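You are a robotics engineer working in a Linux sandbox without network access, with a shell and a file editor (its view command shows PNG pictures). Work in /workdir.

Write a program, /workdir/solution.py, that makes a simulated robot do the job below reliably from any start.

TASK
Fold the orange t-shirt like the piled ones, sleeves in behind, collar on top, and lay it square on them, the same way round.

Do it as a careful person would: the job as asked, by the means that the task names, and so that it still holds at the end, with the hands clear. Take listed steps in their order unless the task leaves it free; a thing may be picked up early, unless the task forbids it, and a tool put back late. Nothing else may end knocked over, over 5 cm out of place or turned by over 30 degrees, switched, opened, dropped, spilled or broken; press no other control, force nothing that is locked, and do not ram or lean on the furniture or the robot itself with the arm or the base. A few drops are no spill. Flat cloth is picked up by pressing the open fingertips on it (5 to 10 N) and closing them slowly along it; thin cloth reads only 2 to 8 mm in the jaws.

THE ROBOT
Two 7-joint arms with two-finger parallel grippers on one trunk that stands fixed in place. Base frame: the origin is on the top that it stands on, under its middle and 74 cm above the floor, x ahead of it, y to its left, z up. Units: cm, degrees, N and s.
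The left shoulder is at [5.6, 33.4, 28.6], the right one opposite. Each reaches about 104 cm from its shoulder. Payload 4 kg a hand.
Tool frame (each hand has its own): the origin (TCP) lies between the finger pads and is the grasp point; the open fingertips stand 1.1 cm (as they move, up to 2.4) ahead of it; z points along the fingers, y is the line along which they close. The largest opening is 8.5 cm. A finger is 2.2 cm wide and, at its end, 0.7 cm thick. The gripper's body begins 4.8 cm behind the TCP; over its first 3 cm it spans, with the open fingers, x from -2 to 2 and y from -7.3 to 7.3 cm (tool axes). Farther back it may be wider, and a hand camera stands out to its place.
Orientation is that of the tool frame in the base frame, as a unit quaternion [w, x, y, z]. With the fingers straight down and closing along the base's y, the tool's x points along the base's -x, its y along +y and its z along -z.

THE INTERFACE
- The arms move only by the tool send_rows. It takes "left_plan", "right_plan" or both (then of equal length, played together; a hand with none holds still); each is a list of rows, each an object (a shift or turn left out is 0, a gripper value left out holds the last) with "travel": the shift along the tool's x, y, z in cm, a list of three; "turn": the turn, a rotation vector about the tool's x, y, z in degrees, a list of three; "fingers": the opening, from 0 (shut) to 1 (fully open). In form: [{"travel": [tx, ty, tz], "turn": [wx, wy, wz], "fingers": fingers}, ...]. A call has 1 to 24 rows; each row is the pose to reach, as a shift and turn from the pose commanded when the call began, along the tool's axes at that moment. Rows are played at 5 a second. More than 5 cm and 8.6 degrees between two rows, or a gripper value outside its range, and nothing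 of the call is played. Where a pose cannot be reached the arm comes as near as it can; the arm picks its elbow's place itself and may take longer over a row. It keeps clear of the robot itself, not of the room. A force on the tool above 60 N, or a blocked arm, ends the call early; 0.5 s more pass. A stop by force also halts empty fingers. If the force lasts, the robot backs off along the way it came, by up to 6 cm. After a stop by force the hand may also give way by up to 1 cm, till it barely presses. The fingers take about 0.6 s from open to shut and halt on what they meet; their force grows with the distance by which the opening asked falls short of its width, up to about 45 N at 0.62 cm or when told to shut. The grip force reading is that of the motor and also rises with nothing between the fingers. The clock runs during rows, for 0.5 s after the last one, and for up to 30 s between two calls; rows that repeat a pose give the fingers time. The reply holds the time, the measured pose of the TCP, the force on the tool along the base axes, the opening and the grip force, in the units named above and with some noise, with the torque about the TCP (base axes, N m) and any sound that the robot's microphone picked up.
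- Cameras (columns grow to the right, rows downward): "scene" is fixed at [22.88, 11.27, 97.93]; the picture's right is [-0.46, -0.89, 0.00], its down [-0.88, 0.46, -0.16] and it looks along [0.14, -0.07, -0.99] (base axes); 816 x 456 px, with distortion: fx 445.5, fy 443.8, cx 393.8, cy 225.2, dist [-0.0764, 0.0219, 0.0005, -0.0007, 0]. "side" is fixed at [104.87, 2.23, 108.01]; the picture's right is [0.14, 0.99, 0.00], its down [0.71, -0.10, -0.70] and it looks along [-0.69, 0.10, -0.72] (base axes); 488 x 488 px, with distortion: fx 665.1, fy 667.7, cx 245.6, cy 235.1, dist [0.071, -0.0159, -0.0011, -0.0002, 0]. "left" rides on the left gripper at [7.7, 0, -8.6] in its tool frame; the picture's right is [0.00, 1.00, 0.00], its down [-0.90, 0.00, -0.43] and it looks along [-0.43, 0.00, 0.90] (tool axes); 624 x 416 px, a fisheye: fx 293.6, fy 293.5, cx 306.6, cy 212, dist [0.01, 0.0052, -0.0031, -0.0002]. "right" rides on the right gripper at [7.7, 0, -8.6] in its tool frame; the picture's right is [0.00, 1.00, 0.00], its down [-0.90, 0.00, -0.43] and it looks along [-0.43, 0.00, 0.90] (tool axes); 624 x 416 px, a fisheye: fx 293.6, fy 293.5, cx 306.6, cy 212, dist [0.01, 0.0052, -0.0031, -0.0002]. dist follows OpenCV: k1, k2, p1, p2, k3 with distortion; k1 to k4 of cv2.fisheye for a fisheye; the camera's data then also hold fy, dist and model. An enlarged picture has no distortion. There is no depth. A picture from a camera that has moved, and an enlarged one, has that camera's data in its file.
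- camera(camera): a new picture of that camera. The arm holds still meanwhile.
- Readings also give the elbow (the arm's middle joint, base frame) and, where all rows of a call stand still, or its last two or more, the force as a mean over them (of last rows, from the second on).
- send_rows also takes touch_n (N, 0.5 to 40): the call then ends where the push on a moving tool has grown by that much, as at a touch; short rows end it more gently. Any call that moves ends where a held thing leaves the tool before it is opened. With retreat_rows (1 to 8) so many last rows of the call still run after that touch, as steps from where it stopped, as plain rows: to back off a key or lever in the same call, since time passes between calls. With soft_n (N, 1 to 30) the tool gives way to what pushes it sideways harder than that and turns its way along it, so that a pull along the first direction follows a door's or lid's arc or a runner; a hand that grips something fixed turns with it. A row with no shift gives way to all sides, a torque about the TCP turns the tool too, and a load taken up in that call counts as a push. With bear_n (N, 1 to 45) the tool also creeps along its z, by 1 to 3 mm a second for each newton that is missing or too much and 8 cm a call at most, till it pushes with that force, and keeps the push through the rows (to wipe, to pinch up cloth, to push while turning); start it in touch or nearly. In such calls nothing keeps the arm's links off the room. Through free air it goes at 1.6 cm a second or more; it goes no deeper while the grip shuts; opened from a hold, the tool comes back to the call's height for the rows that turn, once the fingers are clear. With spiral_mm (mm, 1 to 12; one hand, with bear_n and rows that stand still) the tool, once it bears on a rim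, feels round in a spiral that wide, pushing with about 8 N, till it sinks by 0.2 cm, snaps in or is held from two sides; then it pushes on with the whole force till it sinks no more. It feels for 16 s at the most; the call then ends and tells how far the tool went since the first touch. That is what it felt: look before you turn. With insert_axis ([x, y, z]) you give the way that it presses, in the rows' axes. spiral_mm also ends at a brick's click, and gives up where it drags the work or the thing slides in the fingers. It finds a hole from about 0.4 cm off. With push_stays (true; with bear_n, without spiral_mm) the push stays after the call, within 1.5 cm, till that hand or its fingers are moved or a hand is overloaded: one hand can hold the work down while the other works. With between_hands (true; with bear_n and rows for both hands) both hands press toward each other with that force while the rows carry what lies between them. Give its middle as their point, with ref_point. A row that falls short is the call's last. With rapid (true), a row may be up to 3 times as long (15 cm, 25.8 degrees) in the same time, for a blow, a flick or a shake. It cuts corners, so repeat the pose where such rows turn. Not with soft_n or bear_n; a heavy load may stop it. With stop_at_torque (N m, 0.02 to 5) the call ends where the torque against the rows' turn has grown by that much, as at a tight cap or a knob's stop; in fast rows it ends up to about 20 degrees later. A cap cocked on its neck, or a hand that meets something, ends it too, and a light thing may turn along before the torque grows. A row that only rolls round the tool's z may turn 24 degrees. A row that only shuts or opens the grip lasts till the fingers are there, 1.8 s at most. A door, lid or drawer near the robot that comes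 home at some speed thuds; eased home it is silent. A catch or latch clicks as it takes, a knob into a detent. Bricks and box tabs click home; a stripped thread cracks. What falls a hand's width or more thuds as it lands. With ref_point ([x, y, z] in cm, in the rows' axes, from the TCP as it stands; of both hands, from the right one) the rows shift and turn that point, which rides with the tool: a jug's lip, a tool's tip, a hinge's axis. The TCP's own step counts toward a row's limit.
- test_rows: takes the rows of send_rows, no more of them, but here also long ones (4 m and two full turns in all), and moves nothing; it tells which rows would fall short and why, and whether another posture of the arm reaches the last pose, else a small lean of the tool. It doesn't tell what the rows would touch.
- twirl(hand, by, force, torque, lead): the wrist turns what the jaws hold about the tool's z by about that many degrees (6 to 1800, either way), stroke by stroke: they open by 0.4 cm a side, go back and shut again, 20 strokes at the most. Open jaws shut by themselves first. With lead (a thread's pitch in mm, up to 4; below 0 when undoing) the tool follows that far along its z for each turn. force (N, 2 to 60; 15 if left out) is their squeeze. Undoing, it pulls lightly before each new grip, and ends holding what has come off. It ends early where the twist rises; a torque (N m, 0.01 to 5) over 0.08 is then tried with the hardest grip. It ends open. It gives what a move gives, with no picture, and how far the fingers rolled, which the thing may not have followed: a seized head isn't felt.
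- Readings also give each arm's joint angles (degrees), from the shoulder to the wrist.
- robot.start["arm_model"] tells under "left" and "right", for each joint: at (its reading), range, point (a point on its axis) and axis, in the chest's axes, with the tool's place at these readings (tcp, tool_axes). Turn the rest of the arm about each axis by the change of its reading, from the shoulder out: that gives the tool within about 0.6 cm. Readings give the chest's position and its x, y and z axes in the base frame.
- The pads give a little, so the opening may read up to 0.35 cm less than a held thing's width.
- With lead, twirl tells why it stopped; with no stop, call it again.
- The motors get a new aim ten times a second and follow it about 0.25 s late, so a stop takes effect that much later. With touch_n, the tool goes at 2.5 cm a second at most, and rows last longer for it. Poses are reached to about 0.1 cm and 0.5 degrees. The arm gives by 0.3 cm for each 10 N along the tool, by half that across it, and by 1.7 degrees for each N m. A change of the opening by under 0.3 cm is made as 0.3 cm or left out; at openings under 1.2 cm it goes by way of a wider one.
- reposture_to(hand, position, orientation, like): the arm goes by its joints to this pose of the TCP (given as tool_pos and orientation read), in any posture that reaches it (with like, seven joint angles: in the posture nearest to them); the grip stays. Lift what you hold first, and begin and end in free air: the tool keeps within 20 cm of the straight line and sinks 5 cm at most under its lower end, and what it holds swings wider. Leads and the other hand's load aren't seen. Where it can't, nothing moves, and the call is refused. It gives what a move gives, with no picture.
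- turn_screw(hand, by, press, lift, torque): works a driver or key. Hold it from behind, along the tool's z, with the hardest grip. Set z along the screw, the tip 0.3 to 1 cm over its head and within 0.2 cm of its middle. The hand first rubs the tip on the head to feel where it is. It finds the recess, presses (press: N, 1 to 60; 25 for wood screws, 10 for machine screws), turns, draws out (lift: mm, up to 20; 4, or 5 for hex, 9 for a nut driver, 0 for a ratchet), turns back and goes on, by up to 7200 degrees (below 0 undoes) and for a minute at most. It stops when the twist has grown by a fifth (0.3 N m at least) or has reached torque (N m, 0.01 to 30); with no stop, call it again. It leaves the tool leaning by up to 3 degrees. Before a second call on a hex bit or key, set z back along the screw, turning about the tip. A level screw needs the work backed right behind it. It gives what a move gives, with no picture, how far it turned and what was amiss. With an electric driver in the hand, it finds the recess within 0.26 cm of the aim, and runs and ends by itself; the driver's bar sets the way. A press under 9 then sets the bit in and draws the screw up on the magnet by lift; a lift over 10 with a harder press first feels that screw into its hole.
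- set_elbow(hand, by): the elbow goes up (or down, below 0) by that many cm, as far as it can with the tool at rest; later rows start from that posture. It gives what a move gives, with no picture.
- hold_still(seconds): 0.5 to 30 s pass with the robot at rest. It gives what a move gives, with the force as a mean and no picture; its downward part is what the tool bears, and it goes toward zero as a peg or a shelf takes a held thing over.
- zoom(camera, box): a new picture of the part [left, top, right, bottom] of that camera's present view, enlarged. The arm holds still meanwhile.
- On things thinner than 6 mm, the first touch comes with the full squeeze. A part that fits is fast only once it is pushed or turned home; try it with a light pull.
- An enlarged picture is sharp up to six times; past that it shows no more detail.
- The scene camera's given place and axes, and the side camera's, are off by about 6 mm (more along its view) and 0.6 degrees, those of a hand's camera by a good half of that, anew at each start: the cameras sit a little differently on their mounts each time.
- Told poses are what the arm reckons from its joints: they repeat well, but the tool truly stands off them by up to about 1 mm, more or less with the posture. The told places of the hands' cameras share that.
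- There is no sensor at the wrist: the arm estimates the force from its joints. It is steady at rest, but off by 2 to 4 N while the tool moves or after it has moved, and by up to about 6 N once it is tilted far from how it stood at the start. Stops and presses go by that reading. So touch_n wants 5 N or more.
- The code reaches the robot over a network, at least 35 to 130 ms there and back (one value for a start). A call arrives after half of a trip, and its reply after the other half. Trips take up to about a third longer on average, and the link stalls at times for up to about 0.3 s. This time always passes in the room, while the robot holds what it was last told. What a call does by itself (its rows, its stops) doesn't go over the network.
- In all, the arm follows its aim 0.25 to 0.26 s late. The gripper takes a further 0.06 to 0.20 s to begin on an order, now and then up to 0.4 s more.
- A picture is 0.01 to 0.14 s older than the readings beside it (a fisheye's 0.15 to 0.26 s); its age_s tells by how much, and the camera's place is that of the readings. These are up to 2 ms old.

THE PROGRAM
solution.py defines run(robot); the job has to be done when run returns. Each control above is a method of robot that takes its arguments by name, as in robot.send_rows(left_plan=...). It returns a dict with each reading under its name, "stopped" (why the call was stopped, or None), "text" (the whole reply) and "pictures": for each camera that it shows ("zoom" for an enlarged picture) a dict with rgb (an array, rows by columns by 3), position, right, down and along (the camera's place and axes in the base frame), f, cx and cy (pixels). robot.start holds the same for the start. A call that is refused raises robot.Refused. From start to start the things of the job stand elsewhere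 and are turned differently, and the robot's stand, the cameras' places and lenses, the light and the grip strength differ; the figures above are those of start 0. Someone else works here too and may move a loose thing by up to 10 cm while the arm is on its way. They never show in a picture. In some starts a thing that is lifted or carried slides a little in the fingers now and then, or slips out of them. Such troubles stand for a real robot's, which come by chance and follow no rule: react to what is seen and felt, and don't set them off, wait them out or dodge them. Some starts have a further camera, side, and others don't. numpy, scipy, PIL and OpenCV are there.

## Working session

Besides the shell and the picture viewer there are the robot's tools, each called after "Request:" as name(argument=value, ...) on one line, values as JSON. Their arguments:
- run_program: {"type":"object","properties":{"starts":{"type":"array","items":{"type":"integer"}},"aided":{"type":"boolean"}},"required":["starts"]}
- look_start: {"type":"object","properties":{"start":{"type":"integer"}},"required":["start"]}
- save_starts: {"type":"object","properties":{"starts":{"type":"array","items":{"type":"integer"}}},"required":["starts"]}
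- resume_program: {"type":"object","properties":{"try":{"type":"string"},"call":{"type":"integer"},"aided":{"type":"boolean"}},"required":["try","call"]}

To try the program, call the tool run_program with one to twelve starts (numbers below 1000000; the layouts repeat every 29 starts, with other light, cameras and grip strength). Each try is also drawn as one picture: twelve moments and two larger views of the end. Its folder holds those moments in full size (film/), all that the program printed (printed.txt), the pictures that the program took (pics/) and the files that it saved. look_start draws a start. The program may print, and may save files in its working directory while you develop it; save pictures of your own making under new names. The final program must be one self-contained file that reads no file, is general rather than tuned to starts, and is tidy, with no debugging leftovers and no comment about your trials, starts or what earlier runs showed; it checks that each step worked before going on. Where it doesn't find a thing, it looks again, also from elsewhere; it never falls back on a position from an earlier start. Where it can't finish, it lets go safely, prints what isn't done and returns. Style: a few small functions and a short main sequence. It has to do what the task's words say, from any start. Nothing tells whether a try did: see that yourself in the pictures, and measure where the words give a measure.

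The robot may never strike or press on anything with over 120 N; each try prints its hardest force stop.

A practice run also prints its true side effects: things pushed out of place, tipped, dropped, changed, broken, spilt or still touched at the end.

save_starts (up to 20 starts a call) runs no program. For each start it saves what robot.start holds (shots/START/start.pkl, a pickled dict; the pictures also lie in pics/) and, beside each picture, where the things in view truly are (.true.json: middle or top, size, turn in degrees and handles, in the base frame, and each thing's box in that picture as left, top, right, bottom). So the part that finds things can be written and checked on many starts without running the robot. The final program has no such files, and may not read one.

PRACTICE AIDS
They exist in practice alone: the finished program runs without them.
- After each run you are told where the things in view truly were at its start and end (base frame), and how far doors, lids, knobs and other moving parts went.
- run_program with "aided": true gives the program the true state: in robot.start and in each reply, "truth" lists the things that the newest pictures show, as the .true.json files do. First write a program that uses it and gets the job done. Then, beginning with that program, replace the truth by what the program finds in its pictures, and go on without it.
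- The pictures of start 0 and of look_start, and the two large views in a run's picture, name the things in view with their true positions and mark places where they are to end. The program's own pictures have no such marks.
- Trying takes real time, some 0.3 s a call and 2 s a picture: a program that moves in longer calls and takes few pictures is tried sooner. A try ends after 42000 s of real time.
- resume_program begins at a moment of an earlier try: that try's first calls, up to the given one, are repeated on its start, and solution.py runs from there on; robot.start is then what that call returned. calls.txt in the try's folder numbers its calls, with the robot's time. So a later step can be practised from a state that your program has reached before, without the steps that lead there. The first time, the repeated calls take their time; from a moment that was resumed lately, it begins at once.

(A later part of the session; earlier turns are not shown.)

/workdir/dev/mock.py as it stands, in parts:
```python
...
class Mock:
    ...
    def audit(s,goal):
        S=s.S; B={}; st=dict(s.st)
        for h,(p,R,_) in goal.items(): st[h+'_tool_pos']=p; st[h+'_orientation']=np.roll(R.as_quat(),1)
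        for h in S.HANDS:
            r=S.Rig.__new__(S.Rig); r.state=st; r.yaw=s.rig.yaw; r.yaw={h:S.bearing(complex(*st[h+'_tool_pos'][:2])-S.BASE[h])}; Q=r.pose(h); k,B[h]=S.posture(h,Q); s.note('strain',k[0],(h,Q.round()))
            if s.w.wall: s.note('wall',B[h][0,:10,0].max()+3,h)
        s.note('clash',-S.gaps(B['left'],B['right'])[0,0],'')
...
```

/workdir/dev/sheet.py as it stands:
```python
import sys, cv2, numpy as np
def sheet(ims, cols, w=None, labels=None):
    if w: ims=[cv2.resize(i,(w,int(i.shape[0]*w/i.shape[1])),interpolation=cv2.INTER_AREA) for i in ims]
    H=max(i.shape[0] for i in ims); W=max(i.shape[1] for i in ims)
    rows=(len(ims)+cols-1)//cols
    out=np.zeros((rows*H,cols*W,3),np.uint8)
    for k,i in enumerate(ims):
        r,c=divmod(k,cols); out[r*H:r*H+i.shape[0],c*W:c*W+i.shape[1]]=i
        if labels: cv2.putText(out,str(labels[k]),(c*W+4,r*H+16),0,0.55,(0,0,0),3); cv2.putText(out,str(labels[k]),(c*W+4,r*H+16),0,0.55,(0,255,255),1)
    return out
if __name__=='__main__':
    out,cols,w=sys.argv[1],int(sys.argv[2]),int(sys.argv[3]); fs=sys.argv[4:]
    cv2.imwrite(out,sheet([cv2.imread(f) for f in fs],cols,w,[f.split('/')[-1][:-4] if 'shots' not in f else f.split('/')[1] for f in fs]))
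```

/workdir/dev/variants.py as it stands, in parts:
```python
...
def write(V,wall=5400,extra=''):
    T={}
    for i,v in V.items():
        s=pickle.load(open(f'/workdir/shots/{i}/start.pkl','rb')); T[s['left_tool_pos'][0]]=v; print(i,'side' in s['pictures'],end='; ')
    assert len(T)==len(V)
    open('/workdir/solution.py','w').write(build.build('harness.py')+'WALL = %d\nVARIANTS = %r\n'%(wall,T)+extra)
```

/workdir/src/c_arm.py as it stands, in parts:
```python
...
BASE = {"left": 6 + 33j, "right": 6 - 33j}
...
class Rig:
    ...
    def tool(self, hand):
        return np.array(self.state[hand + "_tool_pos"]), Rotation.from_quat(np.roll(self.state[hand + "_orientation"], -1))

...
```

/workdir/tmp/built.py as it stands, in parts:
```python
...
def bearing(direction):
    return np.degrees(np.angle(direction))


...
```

View /workdir/tmp/a.png

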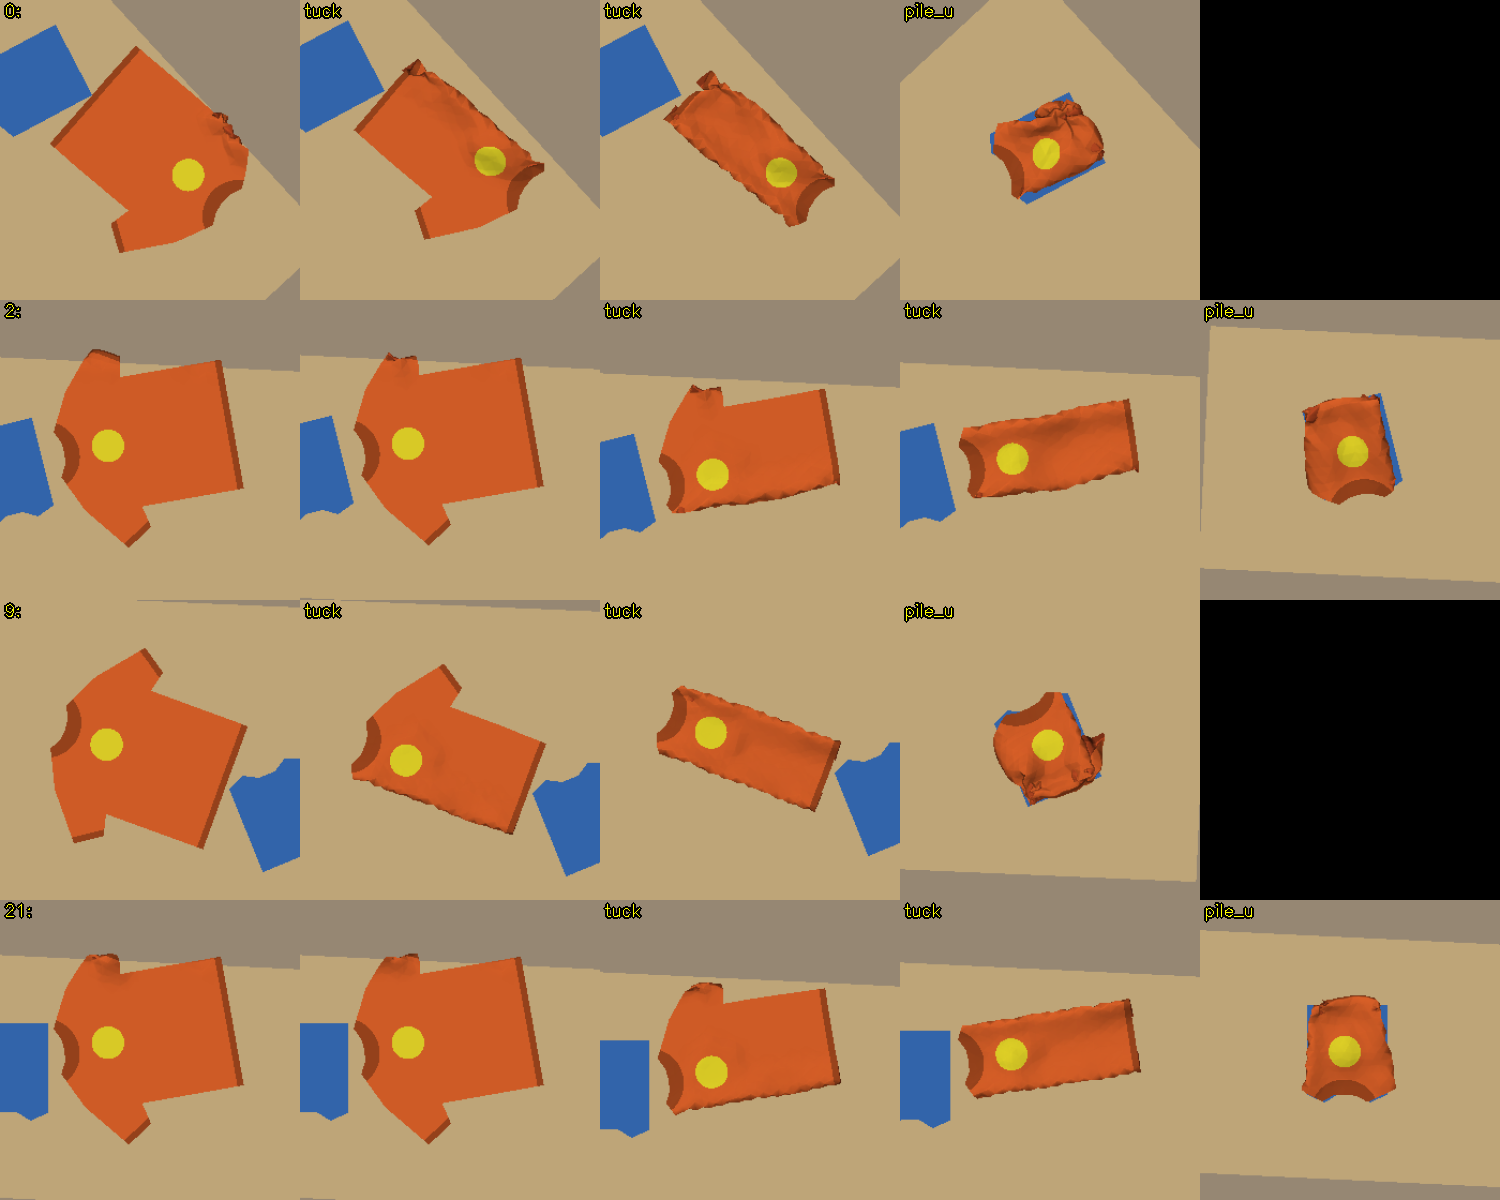

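```bash
cd /workdir; python3 - <<'EOF'
s=open('dev/mock.py').read()
s=s.replace("r.yaw=s.rig.yaw; r.yaw={h:S.bearing(complex(*st[h+'_tool_pos'][:2])-S.BASE[h])}; Q","r.yaw={h:S.bearing(complex(*(st[h+'_tool_pos']-r.tool(h)[1].apply([0,0,31]))[:2])-S.BASE[h])}; Q")
open('dev/mock.py','w').write(s)
EOF
time python3 dev/mock.py 0 1 2 4 9 12 21 24 cols=10 TMAX=420
```

```text
1 A BAD none t422 act243 cpu9 wall84 |draw_o c0 |open_o c0 |draw_o c0 |open_o c0 |spread c0 |draw_o c0 |open_o c0 |draw_o c0 |open_o c0 |draw_o c0 |open_o c0 |draw_o c0 |open_o c0 |draw_o c0 |open_o c0 |draw_o c0 |open_o c0 <the shirt would not lie flat> |draw_o c0 |open_o c0 <TMAX> 
0 A BAD z0.0 L18.0 W34.1 s13.3 e[-28.9,24.0,21.8,-6.7] top0.41 t422 act277 cpu9 wall93 |draw_o c0 |open_o c0 |spread c0 |spread c2 |spread c0 |spread c0 |spread c0 |spread c0 |spread c0 |spread c0 <the shirt would not lie flat> |draw_o c0 |open_o c0 |spread c1 |draw_o c0 |open_o c0 |draw_o c0 |open_o c1 |draw_o c0 <TMAX> 
4 B BAD z2.3 L18.4 W31.8 s6.7 e[-17.1,12.6,46.0,-33.1] top0.46 t422 act252 cpu9 wall67 |draw_o c0 |open_o c0 |draw_o c0 |open_o c0 |spread c4 |draw_o c0 |open_o c0 |draw_o c0 |open_o c0 |draw_o c0 |open_o c0 |draw_o c1 |open_o c0 |draw_o c0 |open_o c0 |draw_o c0 |open_o c0 <the shirt would not lie flat> |draw_o c0 |open_o c0 |draw_o c0 <TMAX> 
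      s:spread/let_go/glide=30#59l[19,-39,2,15,-15,-4] s:open_o/carry=32#121r[14,-47,3,-90,0,12] s:look_f/look_a/travel=8#146r[22,-31,46,9,2,0]
2 B BAD none t421 act253 cpu8 wall96 |draw_o c0 |open_o c0 |draw_o c0 |open_o c0 |spread c1 |draw_o c0 |open_o c0 |draw_o c0 |open_o c1 |draw_o c0 |open_o c0 |draw_o c0 |open_o c0 |draw_o c0 |open_o c0 |draw_o c0 |open_o c0 <the shirt would not lie flat> |draw_o c1 |open_o c0 <TMAX> 
      s:open_o/carry=17#29r[14,-49,3,-90,0,12] s:look_f/look_a/travel=8#196r[22,-31,46,7,2,0]
9 C BAD z4.8 L24.2 W23.2 s3.5 e[0.8,0.5,3.1,1.2] top0.88 t198 act97 cpu4 wall50 |draw_o c0 |open_o c0 |spread c0 |spread c0 |tuck c0 |tuck c0 |pile_u c1 <off by 2.8> 
      s:look_f/look_a/travel=8#7l[16,21,46,-49,1,-2] s:draw_o/pinch/travel=8#9l[17,22,46,-47,2,-1]
21 B GOOD z3.4 L24.5 W17.0 s0.5 e[0.2,1.4,-0.9,-1.0] top0.95 t231 act116 cpu5 wall61 |draw_o c0 |open_o c0 |spread c26 |spread c0 |spread c42 |tuck c0 |tuck c0 |pile_u c1 <off by 1.7> 
      s:look_f/look_a/travel=8#32r[22,-31,46,9,2,0] s:spread/carry=36#67l[47,-50,38,0,25,-43] s:spread/let_go/glide=63#44l[19,-42,2,15,-15,-4] c:pile_u/pinch/travel=3#100 c:pile_u/pinch=3#103 c:pile_u/pinch/press_=3#106 c:pile_u/carry=2#107
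12 C BAD z1.8 L14.6 W31.9 s15.2 e[16.8,-25.0,51.3,-38.3] top0.38 t422 act322 cpu8 wall131 |draw_o c0 |open_o c0 |draw_o c0 |open_o c0 |draw_o c0 |open_o c0 |draw_o c0 |open_o c0 |draw_o c0 |open_o c0 |draw_o c0 |open_o c0 |draw_o c0 |open_o c1 |draw_o c0 |open_o c0 |draw_o c0 |open_o c0 <the shirt would not lie flat> |draw_o c0 |open_o c0 |draw_o c0 <TMAX> 
24 A BAD z-0.3 L36.5 W24.1 s7.0 e[-26.3,39.8,28.2,-23.0] top0.06 t424 act248 cpu8 wall80 |draw_o c2 |open_o c0 |spread c0 |spread c0 |spread c0 |draw_o c0 |open_o c0 |draw_o c0 |open_o c0 |draw_o c0 |open_o c0 |draw_o c0 |open_o c0 |draw_o c0 |open_o c0 <the shirt would not lie flat> |draw_o c0 |open_o c0 |draw_o c0 |open_o c0 |draw_o c0 <TMAX> 
real	5m55.681s
user	11m3.104s
sys	0m3.226s
```

View /workdir/tmp/a.png

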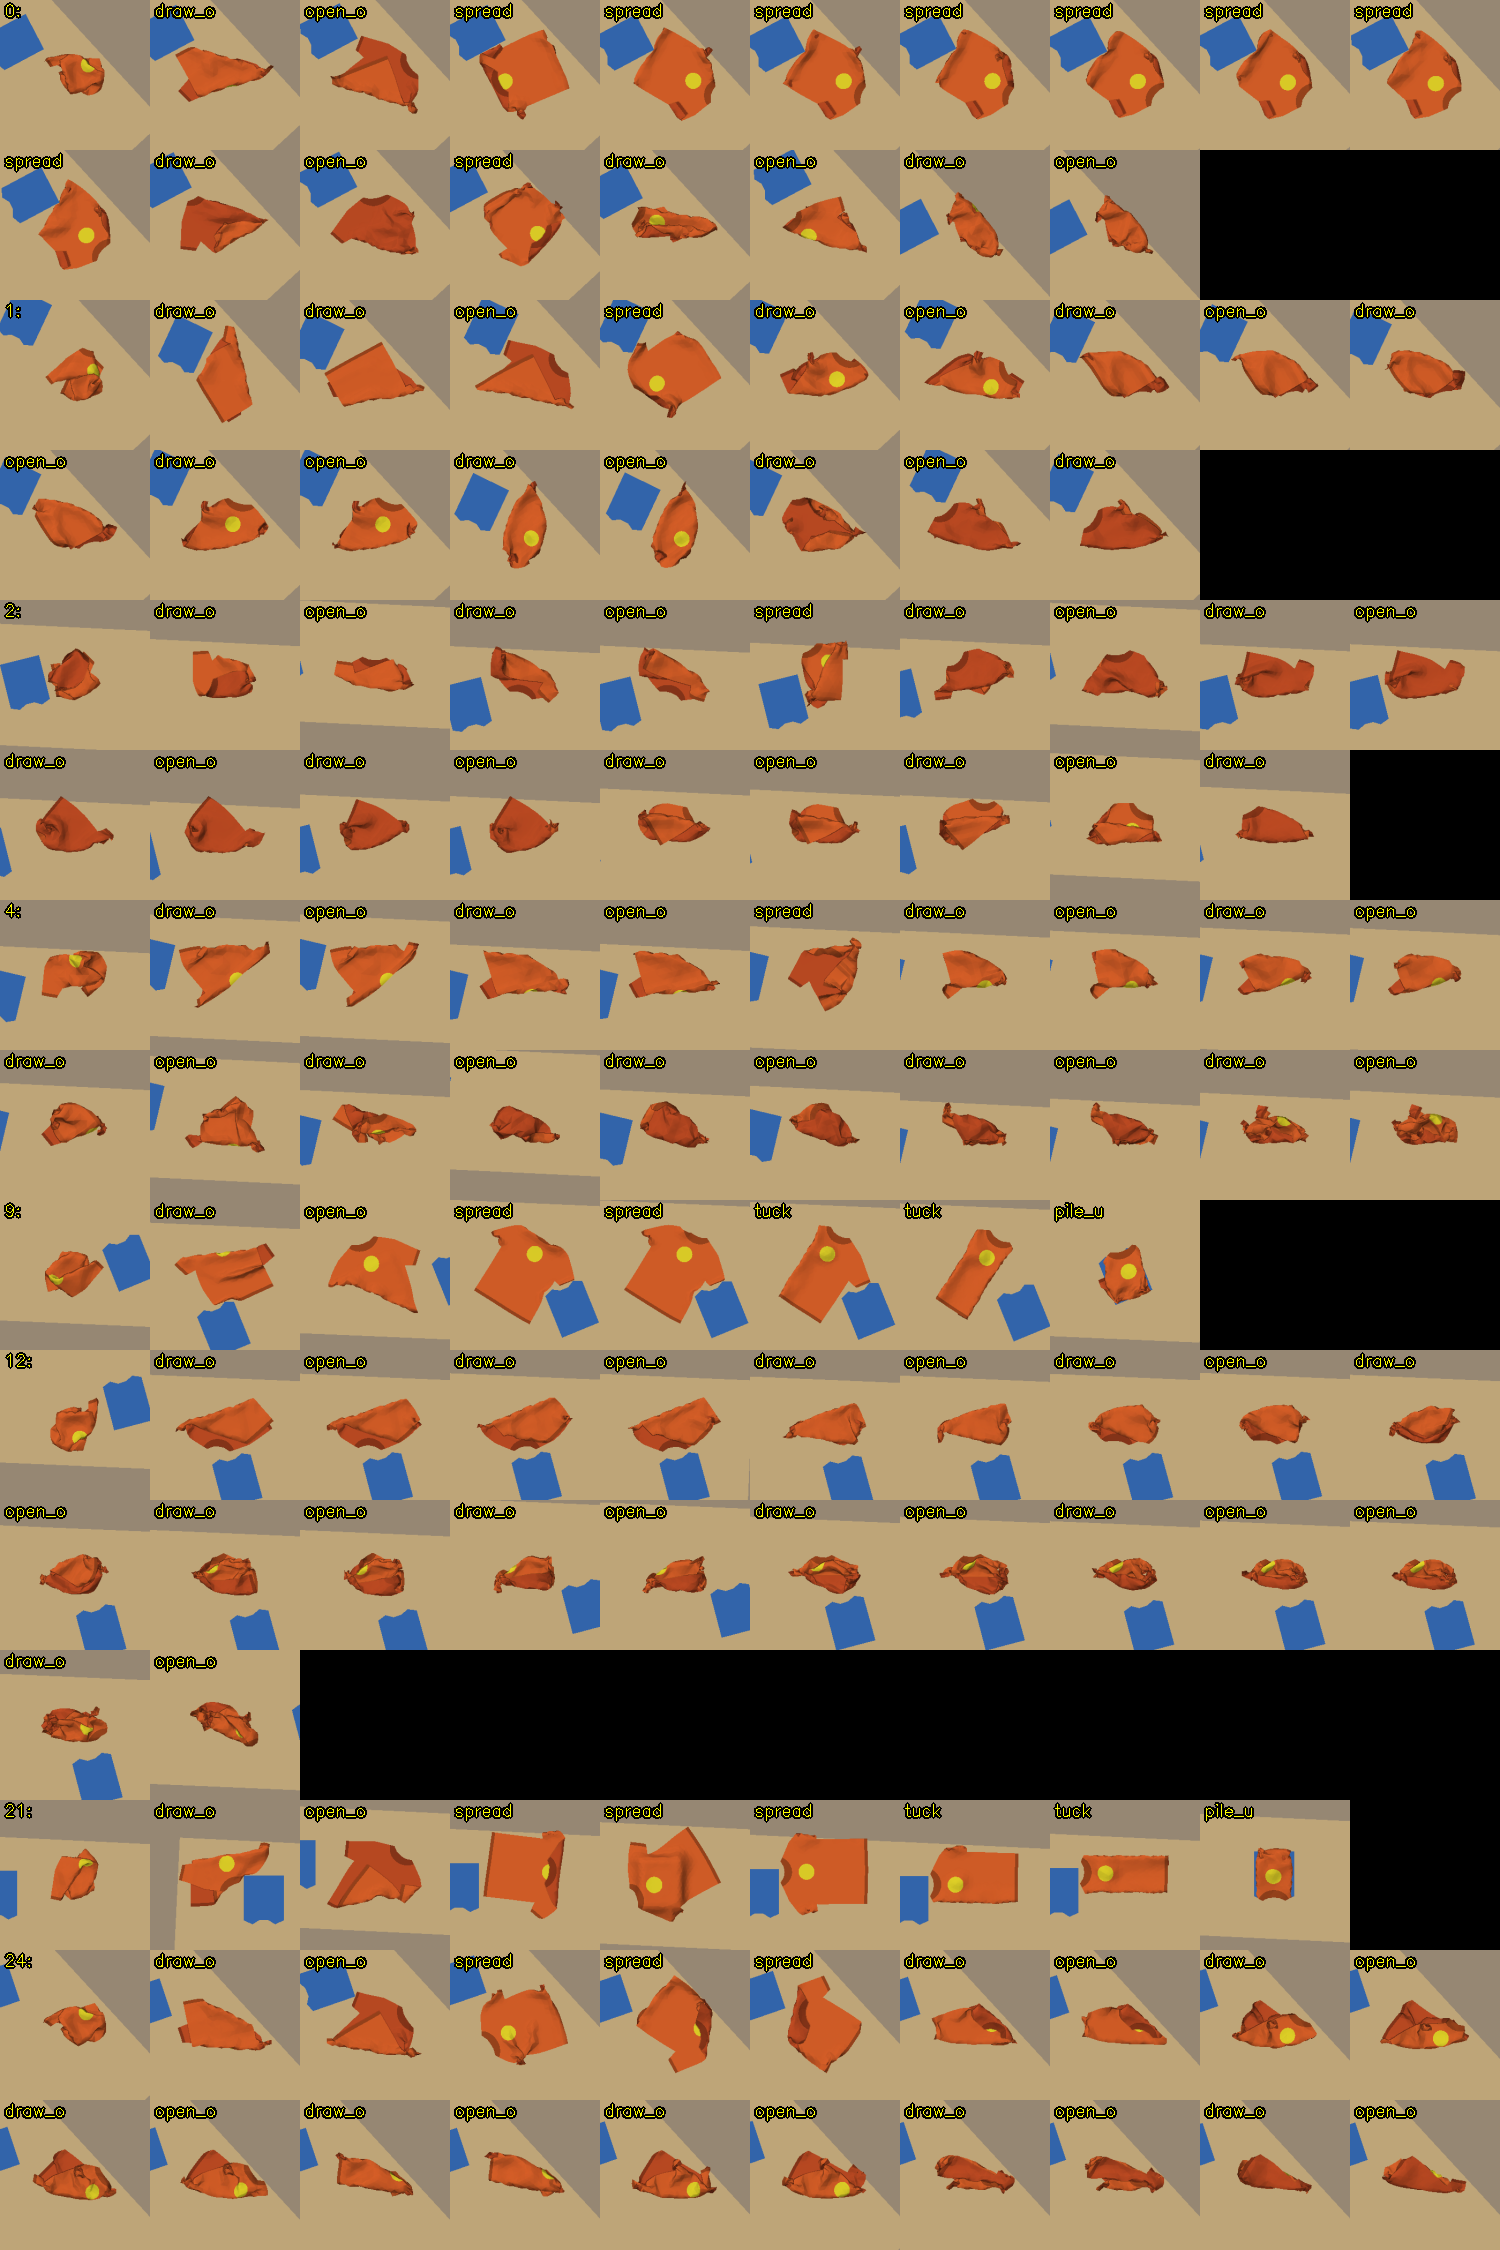

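```bash
cd /workdir; cat dev/jit.py | head -60; grep -v '^   ' runs/013_start12/log.txt | sed -e 's/ q\[[^]]*\]//g' -e 's/!! None.*//' | tail -14 | cut -c1-260; ls runs/013_start12/pics | tail -12; for s in 5 24 9 10; do echo == $s; grep -v '^   ' runs/013_start$s/log.txt | sed -e 's/ q\[[^]]*\]//g' -e 's/!! None.*//' -e 's/ TRUTH.*//' | grep -A1 'press_and_close' | grep -v 'stopped in row 1' | grep -v '^--' | sed -E 's/\[([-0-9.]+),([-0-9.]+),([-0-9.]+),[^]]*\] F\[[^]]*\]/z\3/g' | cut -c1-150; done
```

```text
"""Tiny Python-subset -> x86-64/AVX2 compiler. Floats are 4 doubles (scalars broadcast); arrays are baked in."""
import ast,ctypes,mmap,struct,numpy as np
IR=[0,1,2,6,7,8,9,10]  # rax rcx rdx rsi rdi r8 r9 r10 ; r11 scratch
class C:
    def __init__(s,src,env):
        s.env=env; s.b=bytearray(); s.slot={}; s.ty={}; s.lab={}; s.fix=[]; s.n=0; s.loops=[]
        s.K=np.zeros((512,4)); s.kmap={}; s.S=np.zeros((1030,4)); s.base=(s.S.ctypes.data+63)//64*64
        s.e(0x53,0x55); s.movi(3,s.base); s.movi(5,s.K.ctypes.data)
        s.block(ast.parse(src).body); s.e(0xC5,0xF8,0x77,0x5D,0x5B,0xC3)
        for p,l in s.fix: s.b[p:p+4]=struct.pack('<i',s.lab[l]-p-4)
        s.m=mmap.mmap(-1,len(s.b)+16,prot=7); s.m.write(bytes(s.b)); s.f=ctypes.CFUNCTYPE(None)(ctypes.addressof(ctypes.c_char.from_buffer(s.m)))
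    def __call__(s): s.f()
    def e(s,*a): s.b+=bytes(a)
    def new(s): s.n+=1; return s.n
    def at(s,l): s.lab[l]=len(s.b)
    def jmp(s,l,cc=None): s.e(0xE9) if cc is None else s.e(0x0F,0x80+cc); s.fix.append((len(s.b),l)); s.e(0,0,0,0)
    def movi(s,r,v): s.e(0x48|r>>3,0xB8|r&7); s.b+=struct.pack('<q',v)
    def modrm(s,r,m):
        if isinstance(m,int): s.e(0xC0|(r&7)<<3|m&7)
        elif len(m)==2: s.e(0x80|(r&7)<<3|m[0]&7); s.b+=struct.pack('<i',m[1])
        else: s.e(0x84|(r&7)<<3,m[3]<<6|(m[2]&7)<<3|m[0]&7); s.b+=struct.pack('<i',m[1])
    def xb(s,m): return (0,m>>3) if isinstance(m,int) else (m[2]>>3 if len(m)>2 else 0,m[0]>>3)
    def iop(s,op,r,m,w=1): x,b=s.xb(m); s.e(0x40|w<<3|(r>>3)<<2|x<<1|b,*op); s.modrm(r,m)
    def vop(s,op,r,a,m,mm=1,pp=1,L=1,w=0,imm=None):
        assert r<16; x,b=s.xb(m); s.e(0xC4,(~(r>>3)&1)<<7|(~x&1)<<6|(~b&1)<<5|mm,w<<7|(~a&15)<<3|L<<2|pp,op); s.modrm(r,m)
        if imm is not None: s.e(imm)
    def const(s,v):
        v=tuple(np.broadcast_to(v,4).tolist()); k=s.kmap.setdefault(repr(v),len(s.kmap)); s.K[k]=v; return (5,32*k)
    def var(s,n): return (3,32*s.slot.setdefault(n,len(s.slot)))
    def lit(s,n):
        if isinstance(n,ast.Constant): return n.value
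        if isinstance(n,ast.Name) and n.id not in s.ty and isinstance(s.env.get(n.id),(int,float)): return s.env[n.id]
    def type(s,n):
        if s.lit(n) is not None: return 'i' if isinstance(s.lit(n),int) else 'v'
        if isinstance(n,ast.Name): return s.ty[n.id]
        if isinstance(n,ast.BinOp): return 'i' if s.type(n.left)==s.type(n.right)=='i' and not isinstance(n.op,ast.Div) else 'v'
        if isinstance(n,ast.UnaryOp): return s.type(n.operand)
        if isinstance(n,ast.Subscript): return 'i' if s.env[n.value.id].dtype==np.int32 else 'v'
        return 'i' if n.func.id=='int' else 'v'
    def addr(s,n,k):
        a=s.env[n.value.id]; s.I(n.slice,k); r=IR[k]; sc=2 if a.dtype==np.int32 else 3
        vec=a.dtype!=np.int32 and a.ndim==2
        if vec: assert a.shape[1]==4; s.iop([0xC1],4,r); s.e(2)
        s.movi(11,a.ctypes.data); return (11,0,r,sc),vec
    def I(s,n,k):
        r=IR[k]; assert s.type(n)=='i',ast.unparse(n)
        if s.lit(n) is not None: s.iop([0xC7],0,r); s.b+=struct.pack('<i',s.lit(n))
        elif isinstance(n,ast.Name): s.iop([0x8B],r,s.var(n.id))
        elif isinstance(n,ast.UnaryOp): s.I(n.operand,k); s.iop([0xF7],3,r)
        elif isinstance(n,ast.BinOp): s.I(n.left,k); s.I(n.right,k+1); s.iop({ast.Add:[3],ast.Sub:[0x2B],ast.Mult:[0x0F,0xAF],ast.BitAnd:[0x23]}[type(n.op)],r,IR[k+1])
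        elif isinstance(n,ast.Subscript): s.iop([0x63],r,s.addr(n,k)[0])
        else: s.V(n.args[0],12,k); s.vop(0x2C,r,0,12,pp=3,L=0,w=1)
    def operand(s,n,r,k):
        if s.lit(n) is not None: return s.const(float(s.lit(n)))
        if isinstance(n,ast.Name) and s.type(n)=='v': return s.var(n.id)
        s.V(n,r,k); return r
    def perm(s,r,m,imm): s.vop(1,r,0,m,mm=3,w=1,imm=imm)
    def V(s,n,r,k=0):
        if s.lit(n) is not None or isinstance(n,ast.Name) and s.type(n)=='v': s.vop(0x10,r,0,s.operand(n,r,k))
        elif s.type(n)=='i': s.I(n,k); s.vop(0x57,r,r,r); s.vop(0x2A,r,r,IR[k],pp=3,L=0,w=1); s.perm(r,r,0)
117 t245.0 w4135 pile_up/look_for_pile/look_at right TRUTH own [[29.2,26.9,1.4],[24.1,17.3,1.2],[32.8,11,0.5],[34.3,20.3,1.9]] neck [22.6,22.8,0.2] open 0.27 top 4.9
118 t249.2 w4150 transfer/pinch/travel  | l [28.9,27.4,12.4,31.4,-18.1,-11] F[0,-0,-1] w3.0 ff0 | r [21.3,15.8,12.2,56.2,5.2,7.5] F[-0,-2,-1] w3.0 ff0 
119 t249.2 w4153 transfer/pinch/check_unmoved left TRUTH own [[29.2,26.9,1.4],[24.1,17.3,1.2],[32.8,11,0.5],[34.3,20.3,1.9]] neck [22.6,22.8,0.2] open 0.27 top 4.9
120 t249.2 w4155 transfer/pinch/check_unmoved right TRUTH own [[29.2,26.9,1.4],[24.1,17.3,1.2],[32.8,11,0.5],[34.3,20.3,1.9]] neck [22.6,22.8,0.2] open 0.27 top 4.9
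121 t250.7 w4173 pile_up/transfer/pinch  | l [29.1,27.4,3,31.4,-18.2,-10.7] F[0,-2,0] w3.0 ff0 | r [21,15.7,2.7,56.2,4.9,7.2] F[1,-1,2] w3.0 ff0 
122 t252.4 w4228 transfer/pinch/press_and_close  | l [29.2,27.5,1.3,31.4,-18,-10.8] F[0,-2,3] w3.0 ff0 !! stopped in row 1 (left hand): the force on the tool changed by as much as was asked; the commanded pose now lies on the row's line, as far along as the to
123 t254.2 w4291 transfer/pinch/press_and_close  | r [21.1,15.8,0.8,56.3,5,7.1] F[0,-1,3] w3.0 ff0 !! stopped in row 1 (right hand): the force on the tool changed by as much as was asked; the commanded pose now lies on the row's line, as far along as the tool 
124 t260.8 w4556 transfer/pinch/press_and_close  | l [29.8,26.5,1.3,31.2,-17.9,-10.7] F[0,-0,3] w0.43 ff5 | r [22.2,15.1,0.9,56.4,4.8,7.3] F[1,-0,4] w0.48 ff4 
125 t265.1 w4704 pile_up/transfer/carry  | l [10.8,-12.3,24.8,81.1,-24.8,-43.3] F[0,-1,-0] w0.36 ff4 | r [14.2,-25.2,24.6,105.4,-18.9,11.2] F[0,-0,-1] w0.24 ff21 
126 t265.1 w4708 pile_up/transfer scene TRUTH own [[9.7,-13.7,23.8],[16.4,-4.2,2.4],[15,-23.4,11.1],[10,-23.8,7.5]] neck [10.3,-23.8,17.5] open 0.18 top 25.8
127 t265.1 w4712 pile_up/transfer side TRUTH own [[9.7,-13.7,23.8],[16.4,-4.3,2.4],[15,-23.4,11.1],[10,-23.9,7.5]] neck [10.4,-23.8,17.5] open 0.18 top 25.8
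128 t269.0 w4829 pile_up/transfer/carry  | l [30.5,-6.7,5.7,80.5,-2.6,-15.6] F[-1,-1,1] w0.41 ff4 | r [34,-19.6,5.7,105.6,-3.3,11.6] F[0,-1,0] w0.24 ff22 
129 t269.0 w4833 pile_up/transfer scene TRUTH own [[29.1,-7.7,5.1],[18.5,-3.6,0.3],[23.2,-22.6,6.9],[18.4,-23.5,6.8]] neck [26.8,-22.1,7.7] open 0.25 top 9.7
130 t269.0 w4836 pile_up/transfer side TRUTH own [[29.1,-7.7,5.1],[18.5,-3.6,0.3],[23.2,-22.6,6.9],[18.4,-23.5,6.8]] neck [26.8,-22.1,7.7] open 0.25 top 9.6
143_left.json
143_left.png
144_right.json
144_right.png
151_scene.json
151_scene.png
152_side.json
152_side.png
154_scene.json
154_scene.png
155_side.json
155_side.png
== 5
13 t35.7 w357 draw_out/pinch/press_and_close  | l z0.4 w0.64 ff10 
14 t40.5 w502 lay_flat/draw_out/carry  | l z44.7 w0.48 ff30 | r z44 w3.48 ff0 
29 t65.9 w1061 open_out/pinch/press_and_close  | l z0.3 w0.36 ff30 | r z0.4 w0.68 ff17 
30 t70.9 w1369 lay_flat/open_out/carry  | l z34.7 w0.36 ff30 | r z34.9 w0.68 ff18 
44 t100.6 w2117 draw_out/pinch/press_and_close  | l z0.2 w0.64 ff14 
45 t105.4 w2258 lay_flat/draw_out/carry  | l z47.7 w0.48 ff30 | r z44 w3.48 ff0 
61 t140.2 w2949 open_out/pinch/press_and_close  | l z0.4 w0.44 ff30 | r z0.8 w0.4 ff11 
62 t144.8 w3089 lay_flat/open_out/carry  | l z35 w0.44 ff30 | r z35 w0.4 ff11 
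78 t176.1 w3623 spread/pinch/press_and_close  | l z0.3 w0.36 ff7 | r z0.3 w0.4 ff5 
79 t179.5 w3702 lay_flat/spread/carry  | l z40.9 w0.28 ff4 | r z40.9 w0.36 ff4 
95 t213.9 w4330 spread/pinch/press_and_close  | l z0.4 w0.4 ff7 | r z0.6 w0.48 ff6 
96 t218.5 w4444 lay_flat/spread/carry  | l z38 w0.4 ff6 | r z37.9 w0.44 ff4 
113 t247.2 w4880 fold_over/pinch/press_and_close  | l z0.3 w0.28 ff8 | r z0.3 w0.32 ff6 
114 t250.0 w4935 fold_side/fold_over/carry  | l z1.3 w0.28 ff8 | r z1.2 w0.28 ff6 
== 24
13 t34.6 w355 draw_out/pinch/press_and_close  | l z0.3 w0.68 ff13 
14 t38.0 w460 lay_flat/draw_out/carry  | l z43.1 w0.68 ff12 | r z44 w4.16 ff0 
30 t67.0 w1223 open_out/pinch/press_and_close  | l z0.3 w0.6 ff10 | r z0.3 w0.64 ff16 
31 t71.1 w1396 lay_flat/open_out/carry  | l z34.9 w0.44 ff38 | r z34.6 w0.64 ff16 
45 t97.8 w1930 draw_out/pinch/press_and_close  | l z0.3 w0.48 ff8 
46 t102.1 w2043 lay_flat/draw_out/carry  | l z47.9 w0.48 ff7 | r z44 w4.24 ff0 
62 t134.1 w2693 open_out/pinch/press_and_close  | l z0.2 w0.52 ff8 | r z0.6 w0.64 ff16 
63 t138.5 w2844 lay_flat/open_out/carry  | l z34.9 w0.52 ff7 | r z34.7 w0.64 ff15 
76 t163.6 w3336 draw_out/pinch/press_and_close  | l z0.8 w0.84 ff36 
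77 t169.1 w3520 lay_flat/draw_out/carry  | l z44.7 w0.72 ff32 | r z43.9 w4.16 ff0 
92 t194.4 w4168 open_out/pinch/press_and_close  | l z0.2 w0.32 ff37 | r z1.1 w1.0 ff35 
93 t199.0 w4375 lay_flat/open_out/carry  | l z34.7 w0.32 ff37 | r z34.7 w0.88 ff30 
107 t240.9 w5178 draw_out/pinch/press_and_close  | l z0.3 w0.4 ff12 
108 t245.4 w5279 lay_flat/draw_out/carry  | l z47.8 w0.4 ff13 | r z44 w4.24 ff0 
== 9
13 t36.0 w370 draw_out/pinch/press_and_close  | l z0.3 w0.6 ff22 
14 t39.5 w478 lay_flat/draw_out/carry  | l z45.8 w0.48 ff41 | r z43.9 w3.48 ff0 
30 t79.3 w1447 open_out/pinch/press_and_close  | l z0.2 w0.64 ff10 | r z0.2 w0.36 ff11 
31 t82.9 w1558 lay_flat/open_out/carry  | l z35 w0.64 ff10 | r z34.9 w0.36 ff11 
47 t111.9 w2052 spread/pinch/press_and_close  | l z0.5 w0.44 ff6 | r z3.7 w0.0 ff33 
48 t117.1 w2203 lay_flat/spread/carry  | l z40.9 w0.44 ff5 | r z40.9 w0.0 ff33 
61 t159.1 w2877 draw_out/pinch/press_and_close  | r z0.3 w0.4 ff12 
62 t163.2 w2979 lay_flat/draw_out/carry  | l z44 w3.56 ff0 | r z47.9 w0.36 ff11 
78 t193.6 w3534 open_out/pinch/press_and_close  | l z0.3 w0.48 ff13 | r z0.6 w0.36 ff12 
79 t198.8 w3697 lay_flat/open_out/carry  | l z34.9 w0.44 ff11 | r z34.8 w0.36 ff12 
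95 t229.1 w4266 spread/pinch/press_and_close  | l z0.6 w0.36 ff12 | r z4.4 w0.2 ff9 
96 t230.4 w4309 lay_flat/spread/carry  | l z11.7 w0.36 ff12 | r z14.7 w0.2 ff9 
109 t258.1 w4716 spread/pinch/press_and_close  | l z0.6 w0.4 ff10 | r z4.4 w0.16 ff40 
110 t259.7 w4755 lay_flat/spread/carry  | l z15.3 w0.4 ff10 | r z17.5 w0.16 ff41 
== 10
13 t34.9 w389 draw_out/pinch/press_and_close  | l z0.5 w0.72 ff16 
14 t38.3 w500 lay_flat/draw_out/carry  | l z45.5 w0.68 ff15 | r z44 w3.53 ff0 
30 t69.0 w1302 open_out/pinch/press_and_close  | l z0.5 w0.4 ff6 | r z0.4 w0.65 ff19 
31 t73.6 w1471 lay_flat/open_out/carry  | l z34.9 w0.36 ff5 | r z34.8 w0.65 ff18 
49 t113.7 w2093 draw_out/pinch/press_and_close  | l z0.4 w0.2 ff29 
50 t118.3 w2205 lay_flat/draw_out/carry  | l z47.9 w0.2 ff29 | r z44 w3.53 ff0 
66 t152.3 w2812 open_out/pinch/press_and_close  | l z0.6 w0.49 ff29 | r z0.3 w0.43 ff29 
67 t156.3 w2947 lay_flat/open_out/carry  | l z34.7 w0.43 ff28 | r z34.8 w0.43 ff28 
83 t186.6 w3452 spread/pinch/press_and_close  | l z0.8 w0.36 ff10 | r z0.2 w0.29 ff8 
84 t192.2 w3603 lay_flat/spread/carry  | l z37.9 w0.32 ff9 | r z37.8 w0.29 ff7 
99 t219.1 w4108 spread/pinch/press_and_close  | l z0.3 w0.4 ff11 | r z0.2 w0.43 ff4 
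100 t224.2 w4241 lay_flat/spread/carry  | l z37.7 w0.4 ff11 | r z37.9 w0.43 ff4 
113 t250.4 w4664 draw_out/pinch/press_and_close  | l z0.3 w0.43 ff9 
114 t254.8 w4771 lay_flat/draw_out/carry  | l z45.7 w0.4 ff7 | r z44.1 w3.53 ff0 
```

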